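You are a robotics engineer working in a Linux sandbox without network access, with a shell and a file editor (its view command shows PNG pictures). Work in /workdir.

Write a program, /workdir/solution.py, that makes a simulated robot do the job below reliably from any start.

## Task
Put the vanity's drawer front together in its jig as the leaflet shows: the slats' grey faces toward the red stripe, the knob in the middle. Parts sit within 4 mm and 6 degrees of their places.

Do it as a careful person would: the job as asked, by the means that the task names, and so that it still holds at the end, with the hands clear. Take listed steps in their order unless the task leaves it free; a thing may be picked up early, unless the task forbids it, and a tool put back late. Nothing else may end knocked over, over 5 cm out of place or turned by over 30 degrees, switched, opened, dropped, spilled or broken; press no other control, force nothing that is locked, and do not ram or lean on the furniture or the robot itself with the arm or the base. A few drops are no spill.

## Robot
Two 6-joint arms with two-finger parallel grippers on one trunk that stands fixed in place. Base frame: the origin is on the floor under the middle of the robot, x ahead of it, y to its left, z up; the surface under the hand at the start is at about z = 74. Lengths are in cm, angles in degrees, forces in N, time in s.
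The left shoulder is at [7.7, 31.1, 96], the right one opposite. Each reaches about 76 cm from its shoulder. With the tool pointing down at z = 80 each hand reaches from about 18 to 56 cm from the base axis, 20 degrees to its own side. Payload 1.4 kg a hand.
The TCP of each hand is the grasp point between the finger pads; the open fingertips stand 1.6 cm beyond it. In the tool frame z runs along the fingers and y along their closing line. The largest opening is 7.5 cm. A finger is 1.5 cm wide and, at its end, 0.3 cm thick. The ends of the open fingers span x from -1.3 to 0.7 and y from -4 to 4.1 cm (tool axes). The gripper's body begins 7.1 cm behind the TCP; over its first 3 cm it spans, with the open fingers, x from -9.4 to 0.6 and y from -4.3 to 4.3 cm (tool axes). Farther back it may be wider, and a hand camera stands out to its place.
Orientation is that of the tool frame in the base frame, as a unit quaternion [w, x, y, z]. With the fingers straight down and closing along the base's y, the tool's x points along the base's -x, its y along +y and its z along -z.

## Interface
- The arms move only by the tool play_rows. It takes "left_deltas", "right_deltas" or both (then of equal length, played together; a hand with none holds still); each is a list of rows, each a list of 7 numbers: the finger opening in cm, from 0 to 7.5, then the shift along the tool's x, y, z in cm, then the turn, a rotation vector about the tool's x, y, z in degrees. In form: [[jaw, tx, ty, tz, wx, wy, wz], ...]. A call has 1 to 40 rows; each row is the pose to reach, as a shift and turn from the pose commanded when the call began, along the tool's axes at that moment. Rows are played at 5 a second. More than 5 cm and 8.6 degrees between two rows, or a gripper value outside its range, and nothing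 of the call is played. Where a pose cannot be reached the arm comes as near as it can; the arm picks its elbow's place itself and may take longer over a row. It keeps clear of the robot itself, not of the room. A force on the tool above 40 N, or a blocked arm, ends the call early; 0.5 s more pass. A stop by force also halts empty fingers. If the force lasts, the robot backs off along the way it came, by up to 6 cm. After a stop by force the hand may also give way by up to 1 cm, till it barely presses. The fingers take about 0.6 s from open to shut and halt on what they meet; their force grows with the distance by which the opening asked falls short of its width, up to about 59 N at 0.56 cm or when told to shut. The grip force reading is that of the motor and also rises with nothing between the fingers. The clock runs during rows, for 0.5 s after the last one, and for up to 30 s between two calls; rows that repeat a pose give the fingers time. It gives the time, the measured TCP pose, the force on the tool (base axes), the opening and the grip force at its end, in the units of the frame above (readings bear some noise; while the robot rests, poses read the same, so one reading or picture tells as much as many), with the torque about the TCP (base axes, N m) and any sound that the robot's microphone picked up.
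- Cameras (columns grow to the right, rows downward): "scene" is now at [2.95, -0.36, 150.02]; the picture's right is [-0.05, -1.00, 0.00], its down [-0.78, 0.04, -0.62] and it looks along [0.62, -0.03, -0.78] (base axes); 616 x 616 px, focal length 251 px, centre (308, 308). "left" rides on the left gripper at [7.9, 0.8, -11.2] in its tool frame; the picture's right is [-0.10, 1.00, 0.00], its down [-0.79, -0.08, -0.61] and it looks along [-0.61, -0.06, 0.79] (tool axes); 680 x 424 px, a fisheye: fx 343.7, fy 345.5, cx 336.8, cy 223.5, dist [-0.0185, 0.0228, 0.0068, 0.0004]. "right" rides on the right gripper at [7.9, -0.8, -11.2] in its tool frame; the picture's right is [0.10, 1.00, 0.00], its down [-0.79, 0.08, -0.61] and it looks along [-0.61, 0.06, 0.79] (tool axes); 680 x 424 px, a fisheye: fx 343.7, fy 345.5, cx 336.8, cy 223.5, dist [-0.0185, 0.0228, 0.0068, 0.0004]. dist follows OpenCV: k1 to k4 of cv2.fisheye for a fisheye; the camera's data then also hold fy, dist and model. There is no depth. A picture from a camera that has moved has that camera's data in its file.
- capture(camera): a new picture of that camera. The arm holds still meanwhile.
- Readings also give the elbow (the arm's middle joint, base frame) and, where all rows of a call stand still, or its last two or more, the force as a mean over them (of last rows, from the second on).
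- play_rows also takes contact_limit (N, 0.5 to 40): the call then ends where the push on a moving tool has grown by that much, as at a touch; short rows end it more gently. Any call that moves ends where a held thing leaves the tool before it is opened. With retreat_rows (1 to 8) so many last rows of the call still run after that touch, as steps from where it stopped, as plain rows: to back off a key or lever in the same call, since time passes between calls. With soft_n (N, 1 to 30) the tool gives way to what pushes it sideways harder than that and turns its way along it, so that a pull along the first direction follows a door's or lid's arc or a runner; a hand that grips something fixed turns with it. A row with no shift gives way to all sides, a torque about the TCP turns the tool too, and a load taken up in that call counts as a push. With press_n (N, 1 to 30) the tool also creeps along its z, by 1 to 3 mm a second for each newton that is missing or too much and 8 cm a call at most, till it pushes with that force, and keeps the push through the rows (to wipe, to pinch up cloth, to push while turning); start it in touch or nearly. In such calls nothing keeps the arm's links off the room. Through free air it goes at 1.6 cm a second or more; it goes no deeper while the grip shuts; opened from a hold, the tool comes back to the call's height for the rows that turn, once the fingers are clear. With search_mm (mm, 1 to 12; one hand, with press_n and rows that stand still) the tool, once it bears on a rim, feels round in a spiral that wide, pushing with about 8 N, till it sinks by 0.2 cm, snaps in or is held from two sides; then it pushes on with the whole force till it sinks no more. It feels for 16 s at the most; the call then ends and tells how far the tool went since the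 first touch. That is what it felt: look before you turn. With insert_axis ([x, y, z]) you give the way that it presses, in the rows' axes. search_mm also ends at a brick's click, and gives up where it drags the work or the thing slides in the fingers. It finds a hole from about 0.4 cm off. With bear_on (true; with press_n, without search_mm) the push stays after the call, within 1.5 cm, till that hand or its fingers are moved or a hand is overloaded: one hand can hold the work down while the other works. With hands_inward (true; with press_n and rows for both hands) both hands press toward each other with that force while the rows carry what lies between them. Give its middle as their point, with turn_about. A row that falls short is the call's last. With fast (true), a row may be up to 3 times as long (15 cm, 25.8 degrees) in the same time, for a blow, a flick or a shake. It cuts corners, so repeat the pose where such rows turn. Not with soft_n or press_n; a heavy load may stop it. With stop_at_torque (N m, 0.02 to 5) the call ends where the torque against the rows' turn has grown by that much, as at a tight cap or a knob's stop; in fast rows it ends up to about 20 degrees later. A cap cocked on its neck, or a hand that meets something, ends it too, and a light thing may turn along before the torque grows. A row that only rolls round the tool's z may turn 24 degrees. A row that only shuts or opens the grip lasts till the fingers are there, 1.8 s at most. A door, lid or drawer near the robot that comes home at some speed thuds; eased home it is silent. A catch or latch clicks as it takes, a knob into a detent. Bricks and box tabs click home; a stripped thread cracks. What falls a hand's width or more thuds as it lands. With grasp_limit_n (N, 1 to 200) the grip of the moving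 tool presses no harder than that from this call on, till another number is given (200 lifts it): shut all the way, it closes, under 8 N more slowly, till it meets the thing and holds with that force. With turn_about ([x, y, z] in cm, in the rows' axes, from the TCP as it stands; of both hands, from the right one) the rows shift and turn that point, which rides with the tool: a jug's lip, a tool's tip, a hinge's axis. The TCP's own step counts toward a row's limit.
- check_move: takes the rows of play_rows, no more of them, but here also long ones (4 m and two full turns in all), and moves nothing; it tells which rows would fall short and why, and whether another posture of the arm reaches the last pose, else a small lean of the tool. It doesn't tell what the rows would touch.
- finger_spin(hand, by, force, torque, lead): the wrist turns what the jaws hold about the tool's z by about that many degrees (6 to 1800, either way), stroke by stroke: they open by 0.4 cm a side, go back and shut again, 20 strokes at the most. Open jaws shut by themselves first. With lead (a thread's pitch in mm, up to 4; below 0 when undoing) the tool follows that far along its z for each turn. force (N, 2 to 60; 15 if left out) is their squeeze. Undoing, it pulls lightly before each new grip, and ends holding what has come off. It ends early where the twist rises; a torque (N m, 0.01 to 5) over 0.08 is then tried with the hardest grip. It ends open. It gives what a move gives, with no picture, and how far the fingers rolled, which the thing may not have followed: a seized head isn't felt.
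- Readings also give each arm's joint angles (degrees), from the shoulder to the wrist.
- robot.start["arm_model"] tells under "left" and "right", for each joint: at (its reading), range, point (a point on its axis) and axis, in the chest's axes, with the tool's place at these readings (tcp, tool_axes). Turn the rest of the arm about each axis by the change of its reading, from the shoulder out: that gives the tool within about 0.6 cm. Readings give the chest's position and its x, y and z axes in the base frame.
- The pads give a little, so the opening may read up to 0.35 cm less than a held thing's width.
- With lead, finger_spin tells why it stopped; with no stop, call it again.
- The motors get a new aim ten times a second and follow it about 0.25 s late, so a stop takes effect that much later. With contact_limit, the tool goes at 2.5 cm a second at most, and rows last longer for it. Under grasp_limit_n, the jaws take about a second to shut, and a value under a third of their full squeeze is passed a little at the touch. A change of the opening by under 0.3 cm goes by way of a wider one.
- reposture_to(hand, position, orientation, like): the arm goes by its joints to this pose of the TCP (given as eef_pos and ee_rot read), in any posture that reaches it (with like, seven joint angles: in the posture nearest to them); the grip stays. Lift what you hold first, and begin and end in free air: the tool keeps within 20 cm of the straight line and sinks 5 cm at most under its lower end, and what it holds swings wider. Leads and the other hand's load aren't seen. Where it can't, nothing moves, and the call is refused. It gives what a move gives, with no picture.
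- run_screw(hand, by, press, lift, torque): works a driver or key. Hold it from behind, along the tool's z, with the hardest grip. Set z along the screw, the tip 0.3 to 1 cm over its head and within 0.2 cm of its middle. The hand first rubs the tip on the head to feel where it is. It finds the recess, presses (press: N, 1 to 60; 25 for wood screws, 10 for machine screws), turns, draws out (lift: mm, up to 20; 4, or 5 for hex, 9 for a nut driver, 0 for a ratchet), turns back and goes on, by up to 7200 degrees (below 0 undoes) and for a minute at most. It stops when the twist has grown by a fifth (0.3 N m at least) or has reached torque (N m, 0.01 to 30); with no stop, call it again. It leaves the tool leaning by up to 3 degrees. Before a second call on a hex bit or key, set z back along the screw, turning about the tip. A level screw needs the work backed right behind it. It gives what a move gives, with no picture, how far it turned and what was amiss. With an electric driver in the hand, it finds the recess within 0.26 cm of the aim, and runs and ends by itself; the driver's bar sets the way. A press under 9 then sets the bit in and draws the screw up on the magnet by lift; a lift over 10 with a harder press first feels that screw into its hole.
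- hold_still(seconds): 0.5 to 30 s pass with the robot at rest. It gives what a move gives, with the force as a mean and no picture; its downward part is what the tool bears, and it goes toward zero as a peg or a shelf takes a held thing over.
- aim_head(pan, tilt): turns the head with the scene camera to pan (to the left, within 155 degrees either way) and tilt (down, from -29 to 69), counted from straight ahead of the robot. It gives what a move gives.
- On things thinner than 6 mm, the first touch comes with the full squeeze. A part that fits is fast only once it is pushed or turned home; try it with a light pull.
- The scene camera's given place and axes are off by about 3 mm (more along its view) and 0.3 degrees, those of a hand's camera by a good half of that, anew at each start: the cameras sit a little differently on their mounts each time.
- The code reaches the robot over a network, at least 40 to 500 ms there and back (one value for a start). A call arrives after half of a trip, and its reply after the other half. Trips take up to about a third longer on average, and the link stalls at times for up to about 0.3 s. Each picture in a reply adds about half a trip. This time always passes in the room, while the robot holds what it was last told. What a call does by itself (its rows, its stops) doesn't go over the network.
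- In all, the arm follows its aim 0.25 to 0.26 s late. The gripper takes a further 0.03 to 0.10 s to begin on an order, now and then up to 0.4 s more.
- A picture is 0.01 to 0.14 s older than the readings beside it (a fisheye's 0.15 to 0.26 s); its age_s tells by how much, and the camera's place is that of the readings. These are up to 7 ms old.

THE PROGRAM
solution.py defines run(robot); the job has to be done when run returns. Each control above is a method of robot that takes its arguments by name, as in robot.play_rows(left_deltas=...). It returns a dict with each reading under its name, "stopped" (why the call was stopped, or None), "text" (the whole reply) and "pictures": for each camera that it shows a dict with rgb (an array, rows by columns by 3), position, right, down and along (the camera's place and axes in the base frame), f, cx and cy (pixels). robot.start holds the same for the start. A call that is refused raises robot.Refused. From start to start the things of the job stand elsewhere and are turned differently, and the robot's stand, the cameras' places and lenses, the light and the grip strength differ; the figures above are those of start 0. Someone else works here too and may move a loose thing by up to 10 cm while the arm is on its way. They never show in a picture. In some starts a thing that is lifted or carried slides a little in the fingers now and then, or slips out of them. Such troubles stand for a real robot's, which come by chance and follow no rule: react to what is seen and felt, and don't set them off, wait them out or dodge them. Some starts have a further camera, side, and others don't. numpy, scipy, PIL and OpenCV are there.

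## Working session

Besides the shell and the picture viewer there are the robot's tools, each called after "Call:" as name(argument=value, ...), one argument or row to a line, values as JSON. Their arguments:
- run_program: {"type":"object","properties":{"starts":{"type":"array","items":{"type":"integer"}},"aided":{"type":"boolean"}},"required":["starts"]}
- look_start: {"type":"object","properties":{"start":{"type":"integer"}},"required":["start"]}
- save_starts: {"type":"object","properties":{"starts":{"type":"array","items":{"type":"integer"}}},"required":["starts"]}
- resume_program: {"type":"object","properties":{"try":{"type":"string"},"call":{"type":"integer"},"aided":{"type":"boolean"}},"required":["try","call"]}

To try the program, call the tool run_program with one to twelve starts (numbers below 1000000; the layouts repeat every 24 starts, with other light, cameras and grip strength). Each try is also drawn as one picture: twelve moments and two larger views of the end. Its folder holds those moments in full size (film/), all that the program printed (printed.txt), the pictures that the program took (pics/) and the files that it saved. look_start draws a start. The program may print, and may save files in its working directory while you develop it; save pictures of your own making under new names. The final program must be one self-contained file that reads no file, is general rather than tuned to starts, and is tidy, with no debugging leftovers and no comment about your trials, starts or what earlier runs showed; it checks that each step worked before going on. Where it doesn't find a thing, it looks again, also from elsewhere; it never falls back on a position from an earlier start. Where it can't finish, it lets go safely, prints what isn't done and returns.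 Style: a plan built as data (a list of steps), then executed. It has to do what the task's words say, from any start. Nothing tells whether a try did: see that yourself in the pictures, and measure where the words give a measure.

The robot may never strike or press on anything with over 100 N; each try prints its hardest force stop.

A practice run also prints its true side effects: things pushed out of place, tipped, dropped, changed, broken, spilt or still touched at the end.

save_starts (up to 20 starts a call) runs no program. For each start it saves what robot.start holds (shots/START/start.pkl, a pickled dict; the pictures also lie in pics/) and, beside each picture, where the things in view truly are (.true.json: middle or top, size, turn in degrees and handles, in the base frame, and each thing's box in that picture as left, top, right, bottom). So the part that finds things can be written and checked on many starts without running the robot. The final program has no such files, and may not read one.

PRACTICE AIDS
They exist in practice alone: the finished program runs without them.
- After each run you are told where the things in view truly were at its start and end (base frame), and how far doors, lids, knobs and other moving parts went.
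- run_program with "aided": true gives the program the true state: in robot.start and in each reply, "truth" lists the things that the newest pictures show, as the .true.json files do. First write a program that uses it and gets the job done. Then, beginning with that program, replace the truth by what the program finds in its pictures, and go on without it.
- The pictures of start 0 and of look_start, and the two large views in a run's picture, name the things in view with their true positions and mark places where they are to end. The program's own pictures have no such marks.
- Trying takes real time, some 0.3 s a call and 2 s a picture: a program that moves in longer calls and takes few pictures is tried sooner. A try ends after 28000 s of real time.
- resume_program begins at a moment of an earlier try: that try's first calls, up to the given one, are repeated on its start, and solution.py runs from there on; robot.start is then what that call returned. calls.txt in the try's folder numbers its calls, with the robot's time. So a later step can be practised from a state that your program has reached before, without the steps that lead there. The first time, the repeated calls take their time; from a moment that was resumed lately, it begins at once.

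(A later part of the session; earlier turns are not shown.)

```bash
cd /workdir; cat dev/p4_arm.py dev/p5_holds.py
```

```text
# ---------------------------------------------------------------- arms

FULLY_OPEN = 7.5
SIDES = {"left": 1, "right": -1}


class Trouble(Exception):
    """A step did not go as it should; the text says what was seen or felt."""


class Chain:
    """The six joints of an arm."""

    USED = [0, 1, 3, 4, 5, 6]
    MARGINS = np.array([6, 6, 24, 6, 6, 6])

    def __init__(self, model, chest):
        self.zero, (self.low, self.high) = np.array(model["at"])[self.USED], np.array(model["range"])[self.USED].T
        self.points = apply(chest, np.array(model["point"])[self.USED])
        self.axes = unit(np.array(model["axis"])[self.USED] @ chest[:3, :3].T)
        self.home = chest @ pose(model["tcp"], rotvec(np.transpose(model["tool_axes"])))

    def adjusted(self, offsets, mount, tool):
        """This chain with offsets in its joints' readings, and with its mount and its tool moved by these twists."""
        other, shoulder = copy.copy(self), pose(self.points[0])
        moved = shoulder @ untwist(mount) @ inv(shoulder)
        other.zero, other.home = self.zero - offsets, moved @ self.home @ untwist(tool)
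        other.points, other.axes = apply(moved, self.points), self.axes @ moved[:3, :3].T
        return other

    def forward(self, joints):
        """The tool's pose, and its twist in base axes for one degree of each joint."""
        carried, points, axes = np.eye(4), np.empty((6, 3)), np.empty((6, 3))
        for index, (point, axis, angle) in enumerate(zip(self.points, self.axes, joints - self.zero)):
            points[index], axes[index] = apply(carried, point), carried[:3, :3] @ axis
            turn = pose(turn=axis * angle)
            turn[:3, 3] = point - turn[:3, :3] @ point
            carried = carried @ turn
        tool = carried @ self.home
        return tool, np.c_[np.radians(np.cross(axes, tool[:3, 3] - points)), axes].T

    def estimate(self, goals):
        """Joint angles for each of these poses, or NaN: the base turns, three joints pitch, the wrist yaws and rolls."""
        (base, shoulder, elbow, wrist, _, roller), (upright, level, _, _, yawing, rolling) = self.points, self.axes
        moves = goals @ inv(self.home)
        hub = roller + rolling * ((self.points[4] - roller) @ rolling)
        to_hub = apply_each(moves, hub[None])[:, 0] - base
        swing = angle_about(upright, hub - base, to_hub)
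        unswung = Rotation.from_rotvec(np.outer(-swing, upright), degrees=True).as_matrix()
        turns = unswung @ moves[:, :3, :3]
        pitch = angle_about(level, rolling, turns @ rolling)
        pitched = Rotation.from_rotvec(np.outer(pitch, level), degrees=True).as_matrix()
        turns = pitched.transpose(0, 2, 1) @ turns
        yaw, roll = angle_about(yawing, rolling, turns @ rolling), angle_about(rolling, yawing @ turns, yawing)
        to_wrist = base + np.einsum("nij,nj->ni", unswung, to_hub) + pitched @ (wrist - hub) - shoulder
        upper, lower, spans = *np.linalg.norm([elbow - shoulder, wrist - elbow], axis=1), np.linalg.norm(to_wrist, axis=1)
        span = np.linalg.norm(wrist - shoulder)
        bend = corner(upper, lower, span) - corner(upper, lower, spans)
        lift = angle_about(level, wrist - shoulder, to_wrist) + corner(upper, span, lower) - corner(upper, spans, lower)
        middle = (self.low + self.high) / 2
        return (self.zero + np.c_[swing, lift, bend, pitch - lift - bend, yaw, roll] - middle + 180) % 360 - 180 + middle

    def slack(self, joints):
        """How many margins these joint angles keep from their limits."""
        return np.nan_to_num(np.minimum((joints - self.low) / self.MARGINS, (self.high - joints) / 6).min(-1), nan=-9)

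    def solve(self, goal, margin):
        """Joint angles that put the tool just at the goal and keep this share of the margins, or None."""
        joints = self.estimate(goal[None])[0]
        for _ in range(2):
            if self.slack(joints) < margin:
                return None
            tool, slopes = self.forward(joints)
            error = np.r_[goal[:3, 3] - tool[:3, 3], rotvec(goal[:3, :3] @ tool[:3, :3].T)]
            joints = joints + np.linalg.solve(slopes.T @ slopes + 1e-4 * np.eye(6), slopes.T @ error)
        return joints


class Arm:
    """Moves a hand to true poses. A Kalman filter learns from pictures how the arm differs from its model."""

    # Spreads of the errors: the joints' offsets, then twists of the mount, of the tool, of a remainder
    # that changes with the posture, and of the camera on the hand.
    ERRORS = np.array([[0.6, 0.8, 0.8, 2.2, 1.5, 1.0], [0.9, 0.5, 0.4, 0.25, 0.7, 0.25], [0.2, 0.2, 0.3, 0.25, 0.4, 0.4],
                       [0.07, 0.07, 0.07, 0.16, 0.16, 0.16], [0.14, 0.14, 0.14, 0.15, 0.15, 0.15]])
    REMAINDER = slice(18, 24)
    FADING = np.array([1, -0.88, 0.76, -0.64, 0.52, -0.41, 0.31, -0.22, 0.14, -0.07, 0, 0])
    SHAKE = np.array([0.36, 0.68, -0.65, 0.68, 0.58, 0.5])

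    def __init__(self, robot, side):
        self.robot, self.side, self.sign, self.reply = robot, side, SIDES[side], robot.start
        chest = pose(robot.start["chest position"], rotvec(np.transpose(robot.start["chest axes"])))
        self.model = self.chain = Chain(robot.start["arm_model"][side], chest)
        self.command, self.opening, self.sag = self.read_pose(), FULLY_OPEN, np.zeros(6)
        self.errors, self.covariance = np.zeros(self.ERRORS.size), np.diag(self.ERRORS.ravel() ** 2)
        self.lens = inv(self.command) @ camera_pose(robot.start["pictures"][side])
        self.tool, self.held, self.hold, self.calibrated = Thing(local=self.command), None, None, False
        self.camera = Thing(local=self.lens, parent=self.tool)
        self.update(robot.start)
        self.aim = self.joints

    # ------------------------------------------------------------ knowing where the hand is

    def read(self, name):
        return self.reply[f"{self.side}_{name}"]

    def read_pose(self):
        return pose(self.read("eef_pos"), Rotation.from_quat(np.roll(self.read("ee_rot"), -1)).as_rotvec(degrees=True))

    def update(self, reply):
        self.reply = reply
        joints = self.model.solve(self.read_pose(), -2)
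        self.joints = np.array(self.read("joint angles"))[Chain.USED] if joints is None else joints
        travel = np.linalg.norm(twist(inv(self.tool.local) @ self.chain.forward(self.joints)[0]) * (1, 1, 1, 0.3, 0.3, 0.3))
        kept = np.ones(self.ERRORS.size)
        kept[self.REMAINDER] = np.exp(-0.15 - travel / 15)
        self.covariance = self.covariance * np.outer(kept, kept) + np.diag((1 - kept ** 2) * self.ERRORS.ravel() ** 2)
        self.believe(self.errors * kept)

    def with_errors(self, errors):
        """The chain, and the camera's pose on the hand, if the errors are these."""
        offsets, mount, tool, remainder, camera = errors.reshape(-1, 6)
        return self.model.adjusted(offsets, mount, tool + remainder), self.lens @ untwist(camera)

    def believe(self, errors):
        self.errors = errors
        self.chain, self.camera.local = self.with_errors(errors)
        self.tool.local = self.chain.forward(self.joints)[0]

    def slopes(self, measure):
        """How a measure, taken of the tool's pose and the camera's on it, changes with each of the errors."""
        trials = [self.with_errors(self.errors + nudge) for nudge in 0.01 * np.eye(len(self.errors) + 1, len(self.errors))]
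        values = np.array([measure(chain.forward(self.joints)[0], camera) for chain, camera in trials])
        return (values[:-1] - values[-1]).T / 0.01

    def sight_slopes(self):
        here = self.chain.forward(self.joints)[0]
        return self.slopes(lambda tool, camera: twist(inv(here) @ tool @ camera @ inv(self.camera.local)))

    def doubt(self):
        """A root of the covariance of the tool's twist, as the camera would find it."""
        slopes = self.sight_slopes()
        return np.linalg.cholesky(slopes @ self.covariance @ slopes.T)

    def learn(self):
        """Takes the tool's pose, as a fit to a picture has left it, into the errors."""
        slopes = self.sight_slopes()
        prior = slopes @ self.covariance @ slopes.T
        gain = self.covariance @ slopes.T @ np.linalg.inv(prior)
        self.covariance = self.covariance - gain @ (prior - self.tool.covariance) @ gain.T
        self.believe(self.errors + gain @ twist(inv(self.chain.forward(self.joints)[0]) @ self.tool.local))

    def centre_camera(self):
        """The held part lies midway between the fingers, which tells how the camera sits on the hand."""
        seen = (self.held.local @ self.hold.hand)[:3, 3]
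        slopes = self.slopes(lambda _, camera: apply(camera, seen)[1])
        gain = self.covariance @ slopes / (slopes @ self.covariance @ slopes + 0.08 ** 2)
        self.covariance = self.covariance - np.outer(gain, slopes @ self.covariance)
        self.believe(self.errors - gain * np.clip(apply(self.camera.local, seen)[1], -0.4, 0.4))

    def hand(self):
        return Thing(hand_shape(round(max(self.read("width"), 0), 1)), parent=self.tool)

    # ------------------------------------------------------------ moving

    def aimed(self):
        return self.chain.forward(self.aim)[0]

    def play(self, path):
        """Plays rows of joint angles, cut finer where the steps are long; raises Trouble if a call is stopped."""
        rows = []
        for before, after in zip([self.aim] + path, path):
            step = twist(inv(self.model.forward(before)[0]) @ self.model.forward(after)[0])
            count = int(max(np.linalg.norm(step[:3]) / 4.3, np.linalg.norm(step[3:]) / 7.3)) + 1
            rows += list(np.linspace(before, after, count + 1)[1:])
        for first in range(0, len(rows), 40):
            part = rows[first:first + 40]
            poses = [self.model.forward(joints + self.sag)[0] for joints in part]
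            deltas = [[float(self.opening), *map(float, twist(inv(self.command) @ p))] for p in poses]
            try:
                self.update(self.robot.play_rows(**{f"{self.side}_deltas": deltas}))
            except self.robot.Refused as refusal:
                raise Trouble(f"a move of the {self.side} arm was refused: {refusal}") from None
            self.command, self.aim = poses[-1], part[-1]
            if self.reply["stopped"] or "short by" in self.reply["text"]:
                self.command, self.aim = self.read_pose(), self.joints - self.sag
                raise Trouble(f"the {self.side} arm was stopped: {self.reply['stopped'] or 'it fell short'}")

    def route(self, goals, speed):
        """Joint rows along straight lines through the goals, or by the joints where a line is out of reach."""
        path, joints = [], self.aim
        for goal in goals:
            start, end = self.chain.forward(joints)[0], self.chain.solve(goal, 0.5)
            if end is None:
                raise Trouble(f"the {self.side} arm does not reach {goal[:3, 3].round()}")
            way = twist(inv(start) @ goal)
            count = int(max(np.linalg.norm(way[:3]) / speed, np.linalg.norm(way[3:]) / (1.6 * speed))) + 1
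            shares = np.arange(1, count + 1) / count
            line = [joints]
            for share in 0.6 * shares + 0.2 * (1 - np.cos(np.pi * shares)):
                line.append(self.chain.solve(start @ untwist(way * share), 0.4))
                if line[-1] is None or np.abs(line[-1] - line[-2]).max() > 25:
                    line = list(np.linspace(joints, end, 2 * count + 1))
                    break
            path, joints = path + line[1:], line[-1]
        return path

    def slack(self, goals):
        return self.chain.slack(self.chain.estimate(goals))

    def reaches(self, *goals):
        return self.slack(np.array(goals)).min() > 1

    def within_reach(self, goal, back=(-1, 0, 0)):
        """The goal, drawn back in this direction or leant forward as far as the arm needs it."""
        for length, lean in sorted(itertools.product(range(16), range(0, 41, 5)), key=lambda pair: pair[0] + pair[1] / 2):
            eased = pose(goal[:3, 3] + np.multiply(back, length), (0, -lean, 0)) @ shifted(goal, -goal[:3, 3])
            if self.reaches(eased):
                return eased
        return goal

    def go(self, *goals, speed=3.2, settle=False):
        """A move through free air. To settle, a fading shake frees the joints of their friction."""
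        path = self.route(goals, speed)
        self.play(path + list(path[-1] + np.outer(self.FADING if settle else [0], self.SHAKE)))
        if settle:
            lag = np.clip(self.aim - self.joints, -1.5, 1.5)
            self.sag += lag * (0.3 if np.abs(lag).max() < 0.7 else 0.8)

    def ease(self, *goals, speed=0.3, sway=(0, 0, 0), wag=0, linger=0):
        """A slow move that may touch things. The joints tremble to stay free; the hand may sway, and wag about z."""
        path = self.route(goals, speed)
        path += [path[-1]] * linger
        swings = np.linalg.solve(self.chain.forward(path[-1])[1], np.transpose([[*sway, 0, 0, 0], [0] * 5 + [wag]]))
        self.play([joints + 1.1 * (-1) ** (len(path) - row) * self.SHAKE + swings @ np.sin(row * np.pi / np.array([3, 4.5]))
                   for row, joints in enumerate(path)] + list(path[-1] + np.outer([0.85, -0.6, 0.4, -0.2, 0], self.SHAKE)))

    def grip(self, opening):
        self.opening = min(opening, FULLY_OPEN)
        self.play([self.aim] * 3)

    def hand_for(self, place):
        """The hand's pose that brings the held part to this place."""
        return place @ inv(self.camera.local @ self.held.local)


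# ---------------------------------------------------------------- holds

# How a part is held to be placed: the grasp point on it, the right hand's heading, the choice of pitches, the width
# between the fingers, how far off the part may sit in them when firm and after a slide (spreads of a twist in the
# part's axes), and the turns that leave the part as it was.
Grip = namedtuple("Grip", "point heading pitches width play slide turns")
EDGE_PITCHES = (27, 30, 33, 36, 39, 24, 42, 45, 48, 52, 21)
HALF_TURNS = AS_IT_IS, END_OVER_END, _, ABOUT_FACE = [pose(turn=turn) for turn in 180 * np.eye(4, 3, -1)]
GRIPS = {
    "stile": Grip((0, 0, 2.2), 0, EDGE_PITCHES, 3.8, (0.15, 0.15, 0.15, 0.5, 1.2, 0.5), (0.6, 0.15, 1, 0.6, 6, 0.5),
                  HALF_TURNS),
    "slat": Grip((0, 0, 4.1), 0, EDGE_PITCHES, 3.2, (0.15, 0.15, 0.15, 0.5, 1.5, 0.6), (0.6, 0.15, 1, 0.6, 6, 0.6),
                 (AS_IT_IS, END_OVER_END)),
    "knob slat": Grip((-2.45, 0, 0), 0, (52, 49, 55, 46), 3.0, (0.12, 0.15, 0.12, 1, 1, 0.2), (0.4, 0.2, 0.8, 1.5, 7, 0.3),
                      (AS_IT_IS, END_OVER_END)),
    "top rail": Grip((0, 0, 1.0), 90, (24, 18, 30), 2.0, (0.1, 0.3, 0.15, 1, 0.5, 0.4), (0.1, 0.8, 1, 7, 0.5, 0.4),
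                     (AS_IT_IS, ABOUT_FACE)),
}
SPARE, HANDS_APART = 2.2, 0.8
CARRY_Z = TABLE_Z + GROOVE_FLOOR + HEIGHT + 2

# A hold: the hand's pose in the part's axes, the width between the fingers, how much wider they open to come in,
# and for a proper hold, one from which the part can be placed, the turn that makes it one of the GRIPS.
Hold = namedtuple("Hold", "hand width spare turn")


def proper_holds(arm, kind, goal):
    """The holds from which this arm can bring the part to the goal, the best first."""
    grip = GRIPS[kind]
    hands = [tool_pose(grip.point, -arm.sign * grip.heading, pitch) for pitch in grip.pitches]
    hands = [hand for hand in hands if arm.reaches(goal @ hand, shifted(goal @ hand, (0.7, -1.2 * arm.sign, 0.7)))]
    return [Hold(turn @ hand, grip.width, SPARE, turn) for turn in grip.turns for hand in hands]


def rough_holds(shape):
    """Ways to take a part by one end with the fingertips, across its width or its thickness, the best first."""
    half, ranked = shape.corners[0].max(0), []
    thin, wide, long = np.eye(3)[np.argsort(half)]
    for (across, face), (a, b, c), lean, depth, spare in itertools.product(
            ((wide, thin), (thin, wide)), box(*[(1, -1)] * 3), (20, 10, 30, 0, -15, 45, -30, 60, 80),
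            (1.8, 1.3, 1.0, 0.8, 0.65, 0.5, 0.35), (SPARE, 1.0)):
        ahead = -b * face * np.cos(np.radians(lean)) - c * long * np.sin(np.radians(lean))
        tip = c * long * (min(half @ long, 9.5) - 1.1) + b * face * (half @ face - depth)
        hand = pose(tip - 1.6 * ahead)
        hand[:3, :3] = np.c_[np.cross(a * across, ahead), a * across, ahead]
        camera_inward = hand[:3, 0] @ (c * long) < 0
        merit = min(depth, 1) - abs(lean - 25) / 150 - 0.15 * camera_inward - 0.3 * (spare < SPARE) - 0.2 * (across is thin)
        ranked.append((merit, Hold(hand, 2 * half @ across, spare, None)))
    return [hold for _, hold in sorted(ranked, key=lambda pair: -pair[0])]


def drawn_back(hand, length):
    return hand @ pose((0, 0, -length))


def swept_by(hand, hold):
    """Points of the open hand as it comes in to this pose."""
    points = hand_points(round(min(hold.width + hold.spare, FULLY_OPEN), 1))
    return np.vstack([apply(drawn_back(hand, length), points) for length in (0, 2, 5)])


def leaves_room(hold, holds):
    """Whether a second hand could take one of these holds beside this one."""
    hand = Thing(hand_shape(round(hold.width, 1)), hold.hand)
    return any(hand.clearance(swept_by(other.hand, other)) > HANDS_APART for other in holds)


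def meeting(giver, taker, holds):
    """The first of these holds that the taker can get on the giver's part, and a pose in the air for the part."""
    def comfort(arm, hands):
        """Above 1 where the arm can be; more with its joints far from their limits and its camera looking down."""
        lowest = apply_each(hands, hand_shape(FULLY_OPEN).points)[..., 2].min(1)
        slack = np.minimum(arm.slack(hands), lowest - CARRY_Z + 1)
        return np.where(slack > 1, np.minimum(slack, 3) + 1 - (hands @ arm.lens)[:, 2, 2], 0)

    given, dice = inv(giver.held.world) @ giver.tool.world, np.random.default_rng(0)
    places = np.tile(np.eye(4), (40000, 1, 1))
    places[:, :3, :3] = Rotation.from_quat(dice.standard_normal((len(places), 4))).as_matrix()
    places[:, :3, 3] = dice.uniform((32, -8, CARRY_Z + 6), (50, 8, CARRY_Z + 20), (len(places), 3))
    giving = comfort(giver, places @ given)
    places, giving = places[giving > 1], giving[giving > 1]
    for hold in holds:
        if leaves_room(giver.hold._replace(hand=given), [hold]):
            both = np.min([giving] + [comfort(taker, places @ drawn_back(hold.hand, length)) for length in (0, 8)], axis=0)
            if both.max() > 1.5:
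                return hold, places[both.argmax()]
    raise Trouble(f"the {giver.held.name} cannot be passed to the {taker.side} hand")
```

```bash
cd /workdir; cat dev/p6_bench.py dev/x_log.py dev/x_drop.py dev/build.py
```

```text
# ---------------------------------------------------------------- the bench

UP = np.array([0, 0, 1.0])
IN_SLOT = np.array([0.03, 0.4, 0.03, 0.5, 1.5, 0.5])
IN_GROOVE = np.array([0.04, 0.25, 0.15, 1.5, 1.5, 0.4])
ANYHOW = np.array([0.5, 0.5, 0.5, 5, 5, 5])
SEEN = 0.55


class Bench:
    """What is known of the things on the table, and the ways of looking at them."""

    def __init__(self, robot):
        self.robot = robot
        self.arms = {side: Arm(robot, side) for side in SIDES}
        self.strips = {side: Thing(SHAPES["strip"], name="strip") for side in SIDES}
        self.rail = Thing(SHAPES["top rail"], name="top rail")
        self.jig, self.overview, self.loose, self.placed = None, None, [self.rail], {}

    def things(self):
        held = [arm.held for arm in self.arms.values() if arm.held]
        return [self.jig, *self.strips.values(), *self.loose, *self.placed.values(), *held]

    def other(self, arm):
        return next(each for each in self.arms.values() if each is not arm)

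    def in_jig(self, part):
        return inv(self.jig.world) @ part.world

    def room(self, part, hold):
        """How far the hand stays from the table and from all other things as it takes this hold."""
        points = swept_by(part.world @ hold.hand, hold)
        over_table = points[:, 2].min() - TABLE_Z
        return over_table if over_table < -0.1 else min(
            over_table, *[thing.clearance(points) for thing in self.things() if thing is not part])

    def over_all(self, arm, *places):
        """Those of these poses that are low, raised till the hand and its part clear all that stands on the table."""
        points = arm.hand().shape.points
        if arm.held:
            points = np.vstack([points, apply(arm.camera.local @ arm.held.local, arm.held.shape.points)])
        lifts = [(place, CARRY_Z - apply(place, points)[:, 2].min()) for place in places]
        return [arm.within_reach(shifted(place, lift * UP)) for place, lift in lifts if lift > 0.5]

    def rise(self, arm, goal, settle=False):
        arm.go(*self.over_all(arm, arm.aimed(), goal), goal, settle=settle)

    def rest(self, *arms):
        for arm in arms:
            goal = tool_pose((29, 42 * arm.sign, 99), 0, 20)
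            if np.linalg.norm(twist(inv(goal) @ arm.tool.world) / (7, 7, 7, 30, 30, 30)) > 1:
                self.rise(arm, goal)

    def view(self, camera):
        """A new picture of the head's camera or of a hand's."""
        picture = self.robot.capture(camera=camera)["pictures"][camera]
        return View(picture, self.arms[camera].camera if camera in self.arms else None,
                    [arm.hand() for arm in self.arms.values()])

    def look(self, arms, anchor, free=None, views=None, wide=False):
        """Fits the hands' poses and the free things to their pictures; the fit counts if the anchor is borne out."""
        views = views or [self.view(arm.side) for arm in arms]
        free = {**{arm.tool: arm.doubt() for arm in arms}, **(free or {})}
        before = {thing: thing.local for thing in free}
        fitted = [thing for thing in self.things() if {self.jig, anchor, *free} & set(thing.lineage()[:2]) - {
            arm.camera for arm in arms}]
        wide = wide or max(np.linalg.norm(free[arm.tool][:3]) for arm in arms) > 0.5
        support = fit(views, self.things(), free, fitted, WIDE if wide else NARROW)
        if support[anchor] > SEEN:
            for arm in arms:
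                arm.learn()
        else:
            for thing, local in before.items():
                thing.local = local
        return support

    def survey(self):
        """Finds the jig, the strips and the top rail with the head's camera."""
        self.rest(*self.arms.values())
        for head in (None, (20, 55), (-20, 55), (0, 55)):
            if head:
                self.robot.aim_head(pan=head[0], tilt=head[1])
            view = self.overview = self.view("scene")

            def find(kind, count, avoid):
                found = [Thing(SHAPES[kind], place, name=kind)
                         for place, score in search_table(view, kind, count, avoid) if score > 0.7]
                return [thing for thing in found if fit([view], [thing], {thing: ON_TABLE}, [thing], (5, 3))[thing] > 0.5]

            self.jig = self.jig or next(iter(find("jig", 1, [])), None)
            if self.jig:
                strips = sorted(find("strip", 2, [self.jig.world]), key=lambda strip: -strip.world[1, 3])
                found = strips + find("top rail", 1, [self.jig.world])
                if len(found) == 3:
                    for thing, seen in zip([*self.strips.values(), self.rail], found):
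                        thing.local = seen.local
                    return
        raise Trouble("the jig, the two strips and the top rail were not all found")

    def calibrate(self, arm):
        """Looks at the jig from three sides tell how far the hand truly is from where its joints read."""
        self.rest(self.other(arm))
        good = 0
        for x, y, z, heading, pitch in ((-7.5, 5, 22, 0, 22), (-6, -5, 17, -10, 34), (-7, 14, 17, -35, 46),
                                        (-9, 0, 24, 0, 25), (-9, 8, 20, -15, 35)):
            vantage = self.jig.world @ tool_pose((x, y * arm.sign, z), heading * arm.sign, pitch)
            self.rise(arm, arm.within_reach(vantage), settle=True)
            view, before = self.view(arm.side), arm.tool.local
            if not good:
                eye, steps = arm.camera.world, np.arange(-9, 9.1, 1.0)
                turns = np.array([eye @ pose(turn=turn) @ inv(eye) for turn in box(steps, steps, steps[::2])])
                arm.tool.local = inv(turns[likeness(view, MARKS["jig"], turns @ self.jig.world).argmax()]) @ before
            good += self.look([arm], self.jig, views=[view], wide=True)[self.jig] > SEEN
            arm.believe(arm.errors)
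            if good == 3:
                arm.calibrated = True
                return
        raise Trouble(f"the {arm.side} hand's camera did not find the jig")

    def inspect(self, arm, thing, vantage):
        """Looks at a thing on the table from the front, following it if it has been moved; returns the view."""
        self.rest(self.other(arm))
        for y in (0, -2, 2):
            before = thing.local
            front = before if before[0, 0] > 0 else before @ ABOUT_FACE
            self.rise(arm, arm.within_reach(front @ shifted(vantage, (0, y, 0)), -front[:3, 0]))
            view = self.view(arm.side)
            best_fit([view], self.things(), thing, [(before, ON_TABLE / 2, NARROW, 2), (before, ON_TABLE, WIDE, 0),
                                                    (search_near(view, thing), ON_TABLE, WIDE, 0)])
            if self.look([arm], thing, {thing: ON_TABLE / 2}, [view])[thing] < SEEN:
                thing.local = before
            elif np.linalg.norm((thing.local - before)[:3, 3]) < 4:
                return view
        raise Trouble(f"the {thing.name} was not found where it had been")

    def inspect_strip(self, arm):
        """Lists the parts in the strip on this arm's side."""
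        strip = self.strips[arm.side]
        view = self.inspect(arm, strip, tool_pose((-7, 0, 19), 0, 28))
        parts = search_strip(view, strip)
        self.loose = [part for part in self.loose if part.parent is not strip] + parts
        support = self.look([arm], strip, {strip: ON_TABLE / 2, **dict.fromkeys(parts, IN_SLOT)}, [view])
        self.loose = [part for part in self.loose if part not in parts or support[part] > 0.5]
        return [part for part in parts if part in self.loose]

    def look_down(self, arm, spot, heading):
        """A view of a spot on the table that stays true when the hand moves on."""
        front, arm.opening = pose((spot[0], spot[1], TABLE_Z), (0, 0, heading)), FULLY_OPEN
        self.rest(self.other(arm))
        self.rise(arm, arm.within_reach(front @ tool_pose((-6, 0, 19), 0, 5), -front[:3, 0]), settle=True)
        view = self.view(arm.side)
        self.look([arm], self.jig, views=[view])
        view.camera, view.blinds = view.camera.fixed(), [blind.fixed() for blind in view.blinds]
        return view

    def find_fallen(self, part, fell_at):
        """Finds a fallen part: roughly by what is new to the head's camera, then from two sides with a hand's."""
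        self.rest(*self.arms.values())
        head, things = self.view("scene"), self.things()
        head.earlier_odds, head.blinds = self.overview.odds, [blind.fixed() for blind in head.blinds]
        spots = [place[:3, 3] for place in search_fallen([head], things, part.shape, fell_at, 40, 8)[:3]]
        for spot in spots + [fell_at + (5, 0, 0)]:
            arm = self.arms["left" if spot[1] > self.jig.world[1, 3] else "right"]
            views = [self.look_down(arm, spot, heading) for heading in (35, -35)]
            places = search_fallen(views + [head], things, part.shape, spot, 13, 0.5)
            if places:
                best_fit(views, things + [part], part, [(place, ANYHOW, WIDE, 0) for place in places[:6]])
                flips = [(part.local @ turn, ANYHOW / 2, NARROW, 0) for turn in HALF_TURNS]
                if best_fit(views, things + [part], part, flips) > SEEN and evidence(views, things + [part], part) > 5:
                    return
        raise Trouble(f"the fallen {part.name} was not found")


# ---- development hooks
import pickle, time, sys, traceback
np.set_printoptions(precision=2,suppress=True,linewidth=220)
_LOG=open('log.txt','w',buffering=1);_N=[0];_JOB=[None];_T0=time.time();_QUIET=[0]
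def _log(*a): print(*a,file=_LOG)
def _overlay(view,things,fitted,scale=1.5,gain=1.3):
    im=cv2.resize(np.clip(view.rgb*gain,0,255).astype(np.uint8),None,fx=scale,fy=scale,interpolation=cv2.INTER_CUBIC)
    e=Edges(view,things,fitted or things,3)
    ok=((np.abs(e.shift)<1.6)&(e.strength>.1)).any(1)
    for m,n,o in zip(e.middle,e.normal,ok):
        t=np.array([-n[1],n[0]])*(2.0 if view.dist is not None else 1)
        a=((m-t+.5)*scale-.5)*16;b=((m+t+.5)*scale-.5)*16
        cv2.line(im,tuple(int(x) for x in a),tuple(int(x) for x in b),(0,255,255) if o else (255,0,255),1,cv2.LINE_AA,4)
    if view.dist is not None: im=im[::-1,::-1]
    return np.ascontiguousarray(im[...,::-1])
def _report(tag,views,things,before,fitted,s):
    _N[0]+=1;job=_JOB[0]
    _log(f'  fit#{_N[0]} {tag}',' '.join(f'{t.name}:{v:.2f}' for t,v in s.items() if t in fitted and v))
    for t in before:
        extra=''
        if t.shape and job and job.jig and t is not job.jig and (t.parent is job.jig or t.parent in [a.camera for a in job.arms.values()]): extra=f' in jig {twist(job.in_jig(t))}'
        elif t.shape: extra=f' at {twist(t.world)}'
        _log('     ',t.name or 'tool',twist(inv(before[t])@t.local),extra)
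    for k,v in enumerate(views):
        if v.dist is not None: cv2.imwrite(f'fit_{_N[0]:03d}{"abc"[k]}.jpg',_overlay(v,things,fitted),[1,85])
_fit=fit
def fit(views,things,free,fitted,radii,priors=None):
    before={t:t.local.copy() for t in free}
    s=_fit(views,things,free,fitted,radii,priors)
    if not _QUIET[0]: _report(f'r{radii[0]}',views,things,before,fitted,s)
    return s
_best=best_fit;_EV=[]
def best_fit(views,things,thing,guesses,prior=None):
    before={thing:guesses[0][0].copy()};_QUIET[0]=1;_EV.clear()
    if DUMP: _dump('best',views,things,index=things.index(thing),guesses=[(g[0] if thing.parent is None else thing.parent.world@g[0],)+tuple(g[1:]) for g in guesses])
    try: s=_best(views,things,thing,guesses,prior)
    finally: _QUIET[0]=0
    _report(f'best {np.round(_EV).astype(int)}',views,things,before,[thing],{thing:s})
    return s
_play=Arm.play
def _play2(self,path,**o):
    r=None;job=_JOB[0]
    try: _play(self,path,**o)
    except Trouble as t: r=t
    want=self.chain.forward(path[-1])[0]
    held=f' held {twist(job.in_jig(self.held))}' if self.held else ''
    _log(f' {self.side} {sys._getframe(1).f_code.co_name}<{sys._getframe(2).f_code.co_name} n{len(path)} t{self.reply["t"]} at {self.tool.world[:3,3]} err {self.tool.world[:3,3]-want[:3,3]} F{self.read("wrist_force")} w{self.read("width")}{held}',r or '')
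    if r or 'short' in self.reply['text'] or 'sound' in self.reply['text']: _log('   TEXT',[l for l in self.reply['text'].splitlines() if not l.startswith(('left_','right_','chest','head','t:'))])
    if r: raise r
Arm.play=_play2
_view=Bench.view
def _view2(self,camera):
    cap=self.robot.capture
    class R:
        def capture(s,**k):
            r=cap(**k)
            tr=r.get('truth')
            if tr:
                tr=tr if isinstance(tr,list) else tr.get('things',tr)
                _log('   truth',' | '.join(f"{t['name'].split()[0][:2]}{t['name'].split()[-1][:3]} {t['centre']} y{t['yaw']+90:.0f} t{t['tilt']}" for t in tr if 'centre' in t and t['name']!='leaflet' and (t['centre'][2]>80.5 or t['tilt']>4)))
            return r
    robot,self.robot=self.robot,R()
    try: return _view(self,camera)
    finally: self.robot=robot
Bench.view=_view2
def _wrap(name):
    f=getattr(Job,name)
    def g(self,*a,**k):
        _JOB[0]=self
        _log(f'== {name}',[x[:3] if isinstance(x,Step) else x for x in a if isinstance(x,(str,Step,float))],f'{time.time()-_T0:.0f}s')
        try: return f(self,*a,**k)
        except Trouble as t: _log('!! TROUBLE in',name,t);raise
    setattr(Job,name,g)
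for _n in ('survey','calibrate','do','inspect','take','release','check','enter','seat','nudge','back_off','put_back','measure','find_fallen','pick_up','hand_over','approach'):
    if hasattr(Job,_n): _wrap(_n)
_KEYS={id(v):k for k,v in SHAPES.items()}
def _key(shape): return _KEYS.get(id(shape)) or round(2*(shape.corners[-1][:,1].min()+.08),1)
_vinit=View.__init__
def _vinit2(self,picture,*a):
    _vinit(self,picture,*a); self.pic=picture
View.__init__=_vinit2
def _dump(name,views,things,**more):
    d=dict(things=[(_key(t.shape),t.world) for t in things],**more,
      views=[dict(pic={**v.pic,'rgb':cv2.imencode('.png',np.asarray(v.pic['rgb']))[1]},cam=v.camera.world,blinds=[(_key(t.shape),t.world) for t in v.blinds],earlier=cv2.imencode('.png',np.asarray(_JOB[0].overview.pic['rgb']))[1] if v.dist is None else None) for v in views])
    pickle.dump(d,open(f'state_{_N[0]+1:03d}_{name}.pkl','wb'))
_evid=evidence
def evidence(*a):
    r=_evid(*a);_EV.append(r);return r
_cov=covered
def covered(view,things,thing):
    r=_cov(view,things,thing)
    if r<0.93: _log('      covered',thing.name,round(float(r),2))
    return r
_sf=search_fallen
def search_fallen(views,things,shape,spot,radius,apart):
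    _dump('head' if len(views)==1 else 'fallen',views,things,kind=_key(shape),spot=spot,radius=radius,apart=apart)
    r=_sf(views,things,shape,spot,radius,apart)
    for p in r[:3]: _log('      likely',twist(p))
    return r
_tk=Job.take
def _tk2(self,arm,part,hold,*a):
    _log('   hold',arm.side,twist(hold.hand),hold.width,hold.spare,'proper' if hold.turn is not None else 'rough','tool z',(part.world@hold.hand)[:3,2]);return _tk(self,arm,part,hold,*a)
Job.take=_tk2
DUMP=False


# ---- forced drops
KINDS=['slat','slat','stile','knob slat','top rail']
DROPS=2
_run=run
def run(robot):
    rng=np.random.default_rng(int(np.asarray(robot.start['pictures']['scene']['rgb']).sum())%100003)
    kind=KINDS[rng.integers(len(KINDS))]
    steps=[s for s in PLAN if s.part==kind]; step=steps[rng.integers(len(steps))]
    left=[DROPS]
    def put(self,arm,step):
        if left[0]:
            left[0]-=1
            self.rest(self.other(arm))
            goal=self.hand_for(arm,shifted(above(step),(-2.5,0,1.5)))
            if not left[0]<DROPS-1:
                path=arm.route(self.over_all(arm,arm.aimed(),goal)+[goal],3.2)
                path=path[:max(2,int(len(path)*rng.uniform(.25,.9)))]
            else:
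                self.approach(arm,step); _log('RECOVERED',twist(self.in_jig(arm.held))); print('recovered',end=' ')
                self.rest(self.other(arm))
                path=arm.route([arm.within_reach(shifted(arm.aimed(),(rng.uniform(-6,6),arm.sign*rng.uniform(0,25),5)))],3.2)
            arm.play(path[:-1] or path); arm.opening=7.5; arm.play(path[-1:])
            raise Trouble('dropped')
        self.approach(arm,step); _log('RECOVERED',twist(self.in_jig(arm.held))); print('recovered',end=' ')
        if kind in('slat','stile'): real(self,arm,step)
        else: raise SystemExit
    real=step.put
    PLAN[:]=[step._replace(put=put)]
    print(step[:3],end=' ')
    Job.check=lambda self,step: None
    try: _run(robot)
    except SystemExit: pass
import glob,sys
parts=sorted(glob.glob('dev/p[0-9]*.py'))
extra=sys.argv[1:]
src=''.join(open(f).read() for f in parts+extra)
open('solution.py','w').write(src)
compile(src,'solution.py','exec')
print(parts+extra,len(src.splitlines()))
```

```bash
cd /workdir; cat dev/p7_job.py
```

```text
# ---------------------------------------------------------------- the job

SEAT = GROOVE_FLOOR + HEIGHT / 2
DEPTH = RAIL_TOP - GROOVE_FLOOR
CAP = GROOVE_FLOOR + HEIGHT - DEPTH + RAIL_HEIGHT / 2
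TRIES = 5


def place_of(step):
    """Where the part belongs, in the jig's axes."""
    return pose((0, step.y, CAP if step.part == "top rail" else SEAT))


def home_of(step):
    """Where the part is let go: at its place, a plain slat leaning on its inner foot toward the middle."""
    if step.part != "slat":
        return place_of(step)
    foot = pose((0, -np.sign(step.y) * SLAT_WIDTH / 2, -HEIGHT / 2))
    return place_of(step) @ foot @ pose(turn=(7 * np.sign(step.y), 0, 0)) @ inv(foot)


def above(step):
    """Where the part begins to go in."""
    return shifted(home_of(step), (1.2 + (HEIGHT if step.part == "knob slat" else DEPTH)) * UP)


class Job(Bench):
    def __init__(self, robot):
        super().__init__(robot)
        self.origin = self.fell_at = None

    def holder(self):
        return next((arm for arm in self.arms.values() if arm.held), None)

    def holds_for(self, arm, step):
        return proper_holds(arm, step.part, self.jig.world @ above(step))

    # ------------------------------------------------------------ picking

    def choose_hold(self, arm, part, step, least_room):
        """A proper hold within reach, if there is one; the more room it leaves, the better."""
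        options = [(min(self.room(part, hold), 0.8), hold) for hold in self.holds_for(arm, step)
                   if arm.reaches(part.world @ hold.hand, shifted(part.world @ hold.hand, 4 * UP))]
        room, hold = max(options, key=lambda option: option[0], default=(-np.inf, None))
        return hold if room > least_room else None

    def pick_from_strip(self, step):
        own = self.arms[step.hand]
        for arm in (own, self.other(own)):
            parts = [part for part in self.inspect_strip(arm) if part.name == step.part]
            for part in sorted(parts, key=lambda part: np.linalg.norm((self.in_jig(part) - place_of(step))[:2, 3])):
                hold = self.choose_hold(arm, part, step, -1)
                if hold:
                    arm.opening = hold.width + hold.spare
                    arm.go(part.world @ shifted(hold.hand, (-3.5, 0, 8.5 - hold.hand[2, 3])), settle=True)
                    return self.lift(arm, part, hold, {part.parent: ON_TABLE * 0.3, part: IN_SLOT * (1, 0.3, 1, 1, 1, 1)})
        raise Trouble(f"no {step.part} stands in the strips within reach")

    def pick_rail(self, step):
        arm = self.arms["left" if self.rail.world[1, 3] > 0 else "right"]
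        self.inspect(arm, self.rail, tool_pose((-5, 0, 13), 0, 15))
        self.pick_up(step, self.rail, ON_TABLE * 0.2)

    def pick_fallen(self, step):
        part = Thing(SHAPES[step.part], name=step.part)
        self.find_fallen(part, self.fell_at)
        if any(np.abs(twist(inv(place_of(step)) @ self.in_jig(part) @ turn) / (0.3, 1, 0.4, 9, 6, 6)).max() < 1
               for turn in GRIPS[step.part].turns):
            self.placed[step] = Thing(part.shape, place_of(step), self.jig, part.name)
        else:
            self.loose.append(part)
            try:
                self.pick_up(step, part, ANYHOW * 0.4)
            finally:
                self.loose = [each for each in self.loose if each is not part]
        self.fell_at = None

    def pick_up(self, step, part, spread):
        """Takes a part from the table, by a proper hold if it can, else by the fingertips."""
        arms = sorted(self.arms.values(), key=lambda arm: -arm.sign * part.world[1, 3])
        options = [(arm, hold) for arm in arms for hold in [self.choose_hold(arm, part, step, -0.1)] if hold]
        if not options:
            holds = [hold for hold in rough_holds(part.shape) if (part.world @ hold.hand)[2, 2] < -0.6]
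            options = [(arm, hold) for hold in holds if self.room(part, hold) > -0.1 for arm in arms
                       if arm.reaches(part.world @ hold.hand, drawn_back(part.world @ hold.hand, 5))]
            options = [(arm, hold) for arm, hold in options[:40]
                       if leaves_room(hold, self.holds_for(self.other(arm), step)[::3])] or options
        if not options:
            raise Trouble(f"no hand can get at the {part.name}")
        arm, hold = options[0]
        self.rest(self.other(arm))
        arm.opening, hand = hold.width + hold.spare, part.world @ hold.hand
        self.rise(arm, arm.within_reach(drawn_back(hand, 7), hand[:3, 2]), settle=True)
        self.lift(arm, part, hold, {part: spread})

    def take(self, arm, part, hold, free, away):
        """From near a part: looks, comes in from this direction, looks again and closes the fingers on it."""
        def at(distance):
            return shifted(part.world @ hold.hand, distance * away)

        def confirm(wide):
            if self.look([arm], part, free, wide=wide)[part] < SEEN:
                raise Trouble(f"the {part.name} is no longer where it was seen")

        confirm(part.parent not in self.strips.values())
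        arm.go(at(3.8), at(0.7 if hold.turn is None else 0), speed=1.5, settle=True)
        confirm(False)
        if hold.turn is None:
            arm.ease(at(-0.3))
        elif np.linalg.norm((at(0) - arm.tool.world)[:3, 3]) > 0.25:
            arm.go(at(0), speed=1.0, settle=True)
        arm.grip(0)
        if abs(arm.read("width") - hold.width + 0.1) > 0.4:
            raise Trouble(f"the fingers closed to {arm.read('width')} cm, not on the {part.name}")
        part.attach(arm.tool)
        part.local[1, 3] -= (part.local @ hold.hand)[1, 3]
        part.attach(arm.camera)
        if hold.turn is not None:
            part.local, hold = part.local @ hold.turn, hold._replace(hand=inv(hold.turn) @ hold.hand)
        arm.held, arm.hold = part, hold

    def lift(self, arm, part, hold, free):
        self.take(arm, part, hold, free, -(part.world @ hold.hand)[:3, 2] if hold.turn is None else UP)
        self.loose.remove(part)
        self.origin, self.fell_at = part.world, None
        arm.ease(shifted(arm.tool.world, 3 * UP), speed=0.6)

    def hand_over(self, step):
        """Passes a roughly held part to the other hand: for a proper hold, or else for one that leaves room for that."""
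        giver = self.holder()
        taker, part = self.other(giver), giver.held
        self.rest(taker)
        wanted = self.holds_for(giver, step)[::3]
        halfway = (hold for hold in rough_holds(part.shape)[:200] if leaves_room(hold, wanted))
        hold, place = meeting(giver, taker, itertools.chain(self.holds_for(taker, step), halfway))
        self.rise(giver, giver.hand_for(place), settle=True)
        self.refit_held(giver, [self.view(giver.side)])
        taker.opening = hold.width + hold.spare
        hand = part.world @ hold.hand
        taker.go(taker.within_reach(drawn_back(hand, 16), hand[:3, 2]), drawn_back(hand, 7), settle=True)
        try:
            self.take(taker, part, hold, {part: ANYHOW}, -hand[:3, 2])
            giver.held, self.origin = None, self.jig.world @ pose((-12, 0, -part.shape.low[2]))
        finally:
            empty = taker if giver.held else giver
            empty.grip(empty.read("width") + SPARE)
            empty.go(empty.within_reach(drawn_back(empty.aimed(), 8), empty.aimed()[:3, 2]), speed=1.5)
        self.rest(giver)

    # ------------------------------------------------------------ placing

    def hand_for(self, arm, place):
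        """The hand's pose that brings the held part to this place in the jig's axes."""
        return arm.hand_for(self.jig.world @ place)

    def refit_held(self, arm, views, scale=1.0):
        """Measures the held part: it sits nearly as before, unless the views clearly say that it has slid."""
        part, before, grip = arm.held, arm.held.local, GRIPS[arm.held.name]
        guesses = [(before, np.multiply(grip.play, scale), NARROW, 4)]
        guesses += [(before @ pose((0, 0, share * grip.slide[2])), grip.slide, WIDE, 0) for share in (0, -0.6, 0.6, -1.3, 1.3)]
        if best_fit(views, self.things(), part, guesses, before) < 0.45:
            part.local = before
            raise Trouble(f"the held {part.name} could not be measured")

    def watch_held(self, arm, scale=1.0):
        """Measures the held part against the jig with the cameras of both hands."""
        views = [self.view(side) for side in SIDES]
        if self.look(self.arms.values(), self.jig, views=views)[self.jig] < SEEN:
            raise Trouble("the jig could not be made out")
        self.refit_held(arm, views, scale)

    def approach(self, arm, step, vantage=(-11, 16, 25, -55, 40)):
        """Carries the part to just before its place, and brings the other hand's camera to watch."""
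        watcher, (x, y, z, heading, pitch) = self.other(arm), vantage
        self.rest(watcher)
        goal = self.hand_for(arm, shifted(above(step), (-2.5, 0, 1.5)))
        if (arm.aimed()[:3, :3].T @ goal[:3, :3]).trace() < 0:
            self.rise(arm, arm.within_reach(tool_pose((*arm.aimed()[:2, 3], CARRY_Z + HEIGHT), 0, 20)))
        self.rise(arm, goal, settle=True)
        post = self.jig.world @ tool_pose((x, step.y + y * watcher.sign, z), heading * watcher.sign, pitch)
        watcher.opening = FULLY_OPEN
        self.rise(watcher, watcher.within_reach(post), settle=True)
        self.watch_held(arm)
        if step.part != "knob slat":
            arm.centre_camera()

    def line_up(self, arm, place, hemmed_in):
        for _ in range(4):
            if hemmed_in:
                arm.ease(self.hand_for(arm, place), speed=0.5)
            else:
                arm.go(self.hand_for(arm, place), speed=1.5, settle=True)
            self.watch_held(arm, 0.6)
            error = twist(inv(place) @ self.in_jig(arm.held))
            if np.abs(error / (0.25, 0.2, 0.4, 1.2, 1.2, 1.2)).max() < (1.5 if hemmed_in else 1):
                return
        raise Trouble(f"the {arm.held.name} could not be lined up")

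    def enter(self, arm, place, depth, across, hemmed_in=False):
        """Brings the held part over its place and feels it in past the rim, which it meets this far above the place."""
        def at(height, aside=0):
            return self.hand_for(arm, shifted(place, (depth + height) * UP + np.multiply(aside, across)))

        sway = 0.12 * self.jig.world[:3, :3] @ across
        for asides in ((0,), (0, -0.25, 0.25), (0, -0.45, 0.45)):
            self.line_up(arm, shifted(place, (depth + 0.7) * UP), hemmed_in)
            for aside in asides:
                arm.ease(at(0.4, aside), at(-1.1, aside), speed=0.2, sway=sway)
                for push in (1.4, 2.0, None):
                    sunk = place[2, 3] + depth - self.in_jig(arm.held)[2, 3]
                    if sunk > 0.65:
                        return
                    if push and (push < 2 or sunk > 0.2):
                        arm.ease(at(-push, aside), sway=1.6 * sway, wag=2.5, linger=12)
                arm.ease(at(0.7, aside), speed=0.5)
        raise Trouble(f"the {arm.held.name} did not go in")

    def seat(self, arm, home, push=0.5):
        """Presses the held part home; returns how far above that it is felt to stand."""
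        arm.ease(self.hand_for(arm, shifted(home, -push * UP)), linger=2)
        if self.in_jig(arm.held)[2, 3] - home[2, 3] > 0.4:
            arm.ease(self.hand_for(arm, shifted(home, -(push + 0.5) * UP)), sway=(0.15, 0.1, 0), wag=2, linger=12)
        return self.in_jig(arm.held)[2, 3] - home[2, 3]

    def release(self, arm, step, gap):
        part, arm.held = arm.held, None
        part.parent, part.local = self.jig, place_of(step)
        self.placed[step] = part
        arm.grip(arm.hold.width + gap)

    def put_stile(self, arm, step):
        self.approach(arm, step)
        self.enter(arm, home_of(step), DEPTH, (1, 0.4, 0))
        self.seat(arm, home_of(step))
        self.release(arm, step, 1.5)
        arm.ease(drawn_back(arm.tool.world, 3.5), speed=0.8)

    def put_slat(self, arm, step):
        """The slat leans, so that a finger has room while its foot is slid up to its neighbour; let go, it stands up."""
        home, outward = home_of(step), np.sign(step.y)
        beside = shifted(home, (0, -0.5 * outward, 0))
        self.approach(arm, step)
        self.enter(arm, beside, DEPTH, (1, 0, 0))
        lift = (0.2 + max(self.seat(arm, beside), -0.2)) * UP
        arm.ease(*[self.hand_for(arm, shifted(home, lift + (0, y * outward, 0))) for y in (-0.3, 0.45)])
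        arm.ease(self.hand_for(arm, shifted(home, (0, 0.15 * outward, -0.3))), linger=2)
        self.release(arm, step, 0.5)
        arm.ease(shifted(arm.tool.world, 3.2 * (self.jig.world @ home)[:3, 2]), speed=0.6)

    def put_knob_slat(self, arm, step):
        """The slat is held by its knob and slides down between its neighbours."""
        home = home_of(step)
        self.approach(arm, step)
        self.enter(arm, home, HEIGHT, (0, 1, 0))
        self.enter(arm, home, DEPTH, (1, 0, 0), hemmed_in=True)
        self.seat(arm, home)
        self.release(arm, step, 1.5)
        arm.ease(drawn_back(arm.tool.world, 3.5), speed=0.8)

    def put_rail(self, arm, step):
        self.approach(arm, step, (-12, 6, 20, -10, 36))
        self.enter(arm, home_of(step), DEPTH, (1.3, 0.4, 0))
        self.seat(arm, home_of(step), 0.8)
        self.release(arm, step, 2.0)
        arm.ease(shifted(arm.tool.world, 4 * UP), speed=0.8)

    # ------------------------------------------------------------ checking and mending

    def measure(self, arm, step):
        """Looks at the jig from the front: all its parts must be there. Returns the offset of this step's part."""
        part, hemmed_in = self.placed[step], step.part == "knob slat"
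        arm.opening = FULLY_OPEN
        self.rest(self.other(arm))
        for x, z, pitch in ((-9, 22, 28), (-12, 19, 38), (-6, 24, 16)):
            self.rise(arm, arm.within_reach(self.jig.world @ tool_pose((x, step.y / 2, z), 0, pitch)))
            part.local, view = place_of(step), self.view(arm.side)
            support = self.look([arm], self.jig, {part: IN_GROOVE * (1, 0.1, 1, 0.1, 1, 1) if hemmed_in else IN_GROOVE}, [view])
            missing = [each for each in self.placed.values() if covered(view, self.things(), each) < 0.8]
            if not missing and support[self.jig] > SEEN and (hemmed_in or support[part] > SEEN):
                return twist(inv(place_of(step)) @ part.local)
        if missing == [part]:
            self.fell_at = self.placed.pop(step).world[:3, 3]
        raise Trouble(f"the {(missing or [part])[-1].name} is not seen in its place")

    def nudge(self, arm, step):
        """Pushes a slat up to its outer neighbour with the tips of the closed fingers."""
        outward, edge = np.sign(step.y), self.placed[step].local[1, 3]
        hand = pose(turn=(12 * outward, 0, 0)) @ tool_pose((0, 0, 0), 0, 54)
        start, end = (self.jig.world @ shifted(hand, (-0.8, y, SEAT - 0.7))
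                      for y in (edge - 2.4 * outward, step.y - 1.65 * outward))
        arm.opening = 0
        self.rise(arm, shifted(start, (-3.5, 0, 2)), settle=True)
        arm.go(start, speed=1.2, settle=True)
        arm.ease(end, linger=3)
        arm.ease(start, shifted(start, (-3.5, 0, 2)), speed=0.6)

    def check(self, step):
        """Makes sure that all that is in the jig sits where it belongs."""
        arm = self.arms[step.hand]
        offset = self.measure(arm, step)
        for _ in range(2):
            if step.part == "slat" and -offset[1] * np.sign(step.y) > 0.13:
                self.nudge(arm, step)
                offset = self.measure(arm, step)
        if np.linalg.norm(offset[:3]) > 0.38 or np.linalg.norm(offset[3:]) > 5:
            raise Trouble(f"the {step.part} sits {np.linalg.norm(offset[:3]):.1f} cm off its place")
        self.placed[step].local = place_of(step)

    def back_off(self, arm):
        """After a trouble: the hand notes if it has lost its part, lets go of what it should not hold, and rises."""
        if arm.held:
            arm.grip(0)
            if arm.read("width") < 0.6 * arm.hold.width:
                self.fell_at, arm.held = arm.held.world[:3, 3], None
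        elif arm.opening < 1:
            arm.grip(arm.read("width") + 1.5)
        for lifted in self.over_all(arm, arm.aimed()):
            arm.ease(lifted, speed=0.8)

    def put_back(self, arm):
        """Sets the held part down where it was taken from."""
        self.rise(arm, arm.within_reach(arm.hand_for(shifted(self.origin, 3 * UP))), settle=True)
        arm.ease(arm.within_reach(arm.hand_for(shifted(self.origin, -0.5 * UP))), sway=0.25 * self.origin[:3, 0], linger=6)
        arm.held = None
        arm.grip(arm.hold.width + 1.5)
        self.back_off(arm)

    # ------------------------------------------------------------ the steps

    def attempt(self, step):
        """Carries a step on from wherever it stands."""
        for arm in self.arms.values():
            if not arm.calibrated:
                self.calibrate(arm)
                self.inspect_strip(arm)
        if self.fell_at is not None:
            self.pick_fallen(step)
        elif step not in self.placed and not self.holder():
            step.pick(self, step)
        for _ in range(3):
            if self.holder() and self.holder().hold.turn is None:
                self.hand_over(step)
        if self.holder():
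            if self.holder().hold.turn is None:
                raise Trouble(f"no proper hold on the {step.part} was reached")
            step.put(self, self.holder(), step)
        self.check(step)

    def do(self, step):
        for tries_left in reversed(range(TRIES)):
            try:
                return self.attempt(step)
            except Trouble as trouble:
                for arm in self.arms.values():
                    self.back_off(arm)
                if not tries_left:
                    raise
                print(f"Trying again: {trouble}")
                if step not in self.placed and not self.holder() and self.fell_at is None:
                    self.survey()

    def clear_hands(self):
        for arm in sorted(self.arms.values(), key=lambda arm: arm.held is not None):
            try:
                if arm.held:
                    self.put_back(arm)
                self.rest(arm)
            except Trouble as trouble:
                print(f"The {arm.side} hand did not get clear: {trouble}")


# The leaflet's order; y is the part's place along the jig.
Step = namedtuple("Step", "part hand y pick put")
PLAN = [
    Step("stile", "left", 10.01, Job.pick_from_strip, Job.put_stile),
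    Step("stile", "right", -10.01, Job.pick_from_strip, Job.put_stile),
    Step("slat", "right", -6.5, Job.pick_from_strip, Job.put_slat),
    Step("slat", "left", 6.5, Job.pick_from_strip, Job.put_slat),
    Step("slat", "left", 3.27, Job.pick_from_strip, Job.put_slat),
    Step("slat", "right", -3.27, Job.pick_from_strip, Job.put_slat),
    Step("knob slat", "left", 0.0, Job.pick_from_strip, Job.put_knob_slat),
    Step("top rail", "right", 0.0, Job.pick_rail, Job.put_rail),
]


def run(robot):
    job, left = Job(robot), list(PLAN)
    try:
        job.survey()
        while left:
            job.do(left[0])
            left.pop(0)
    except Trouble as trouble:
        print(f"Stopped: {trouble}. Not done:", ", ".join(step.part for step in left))
    job.clear_hands()
```

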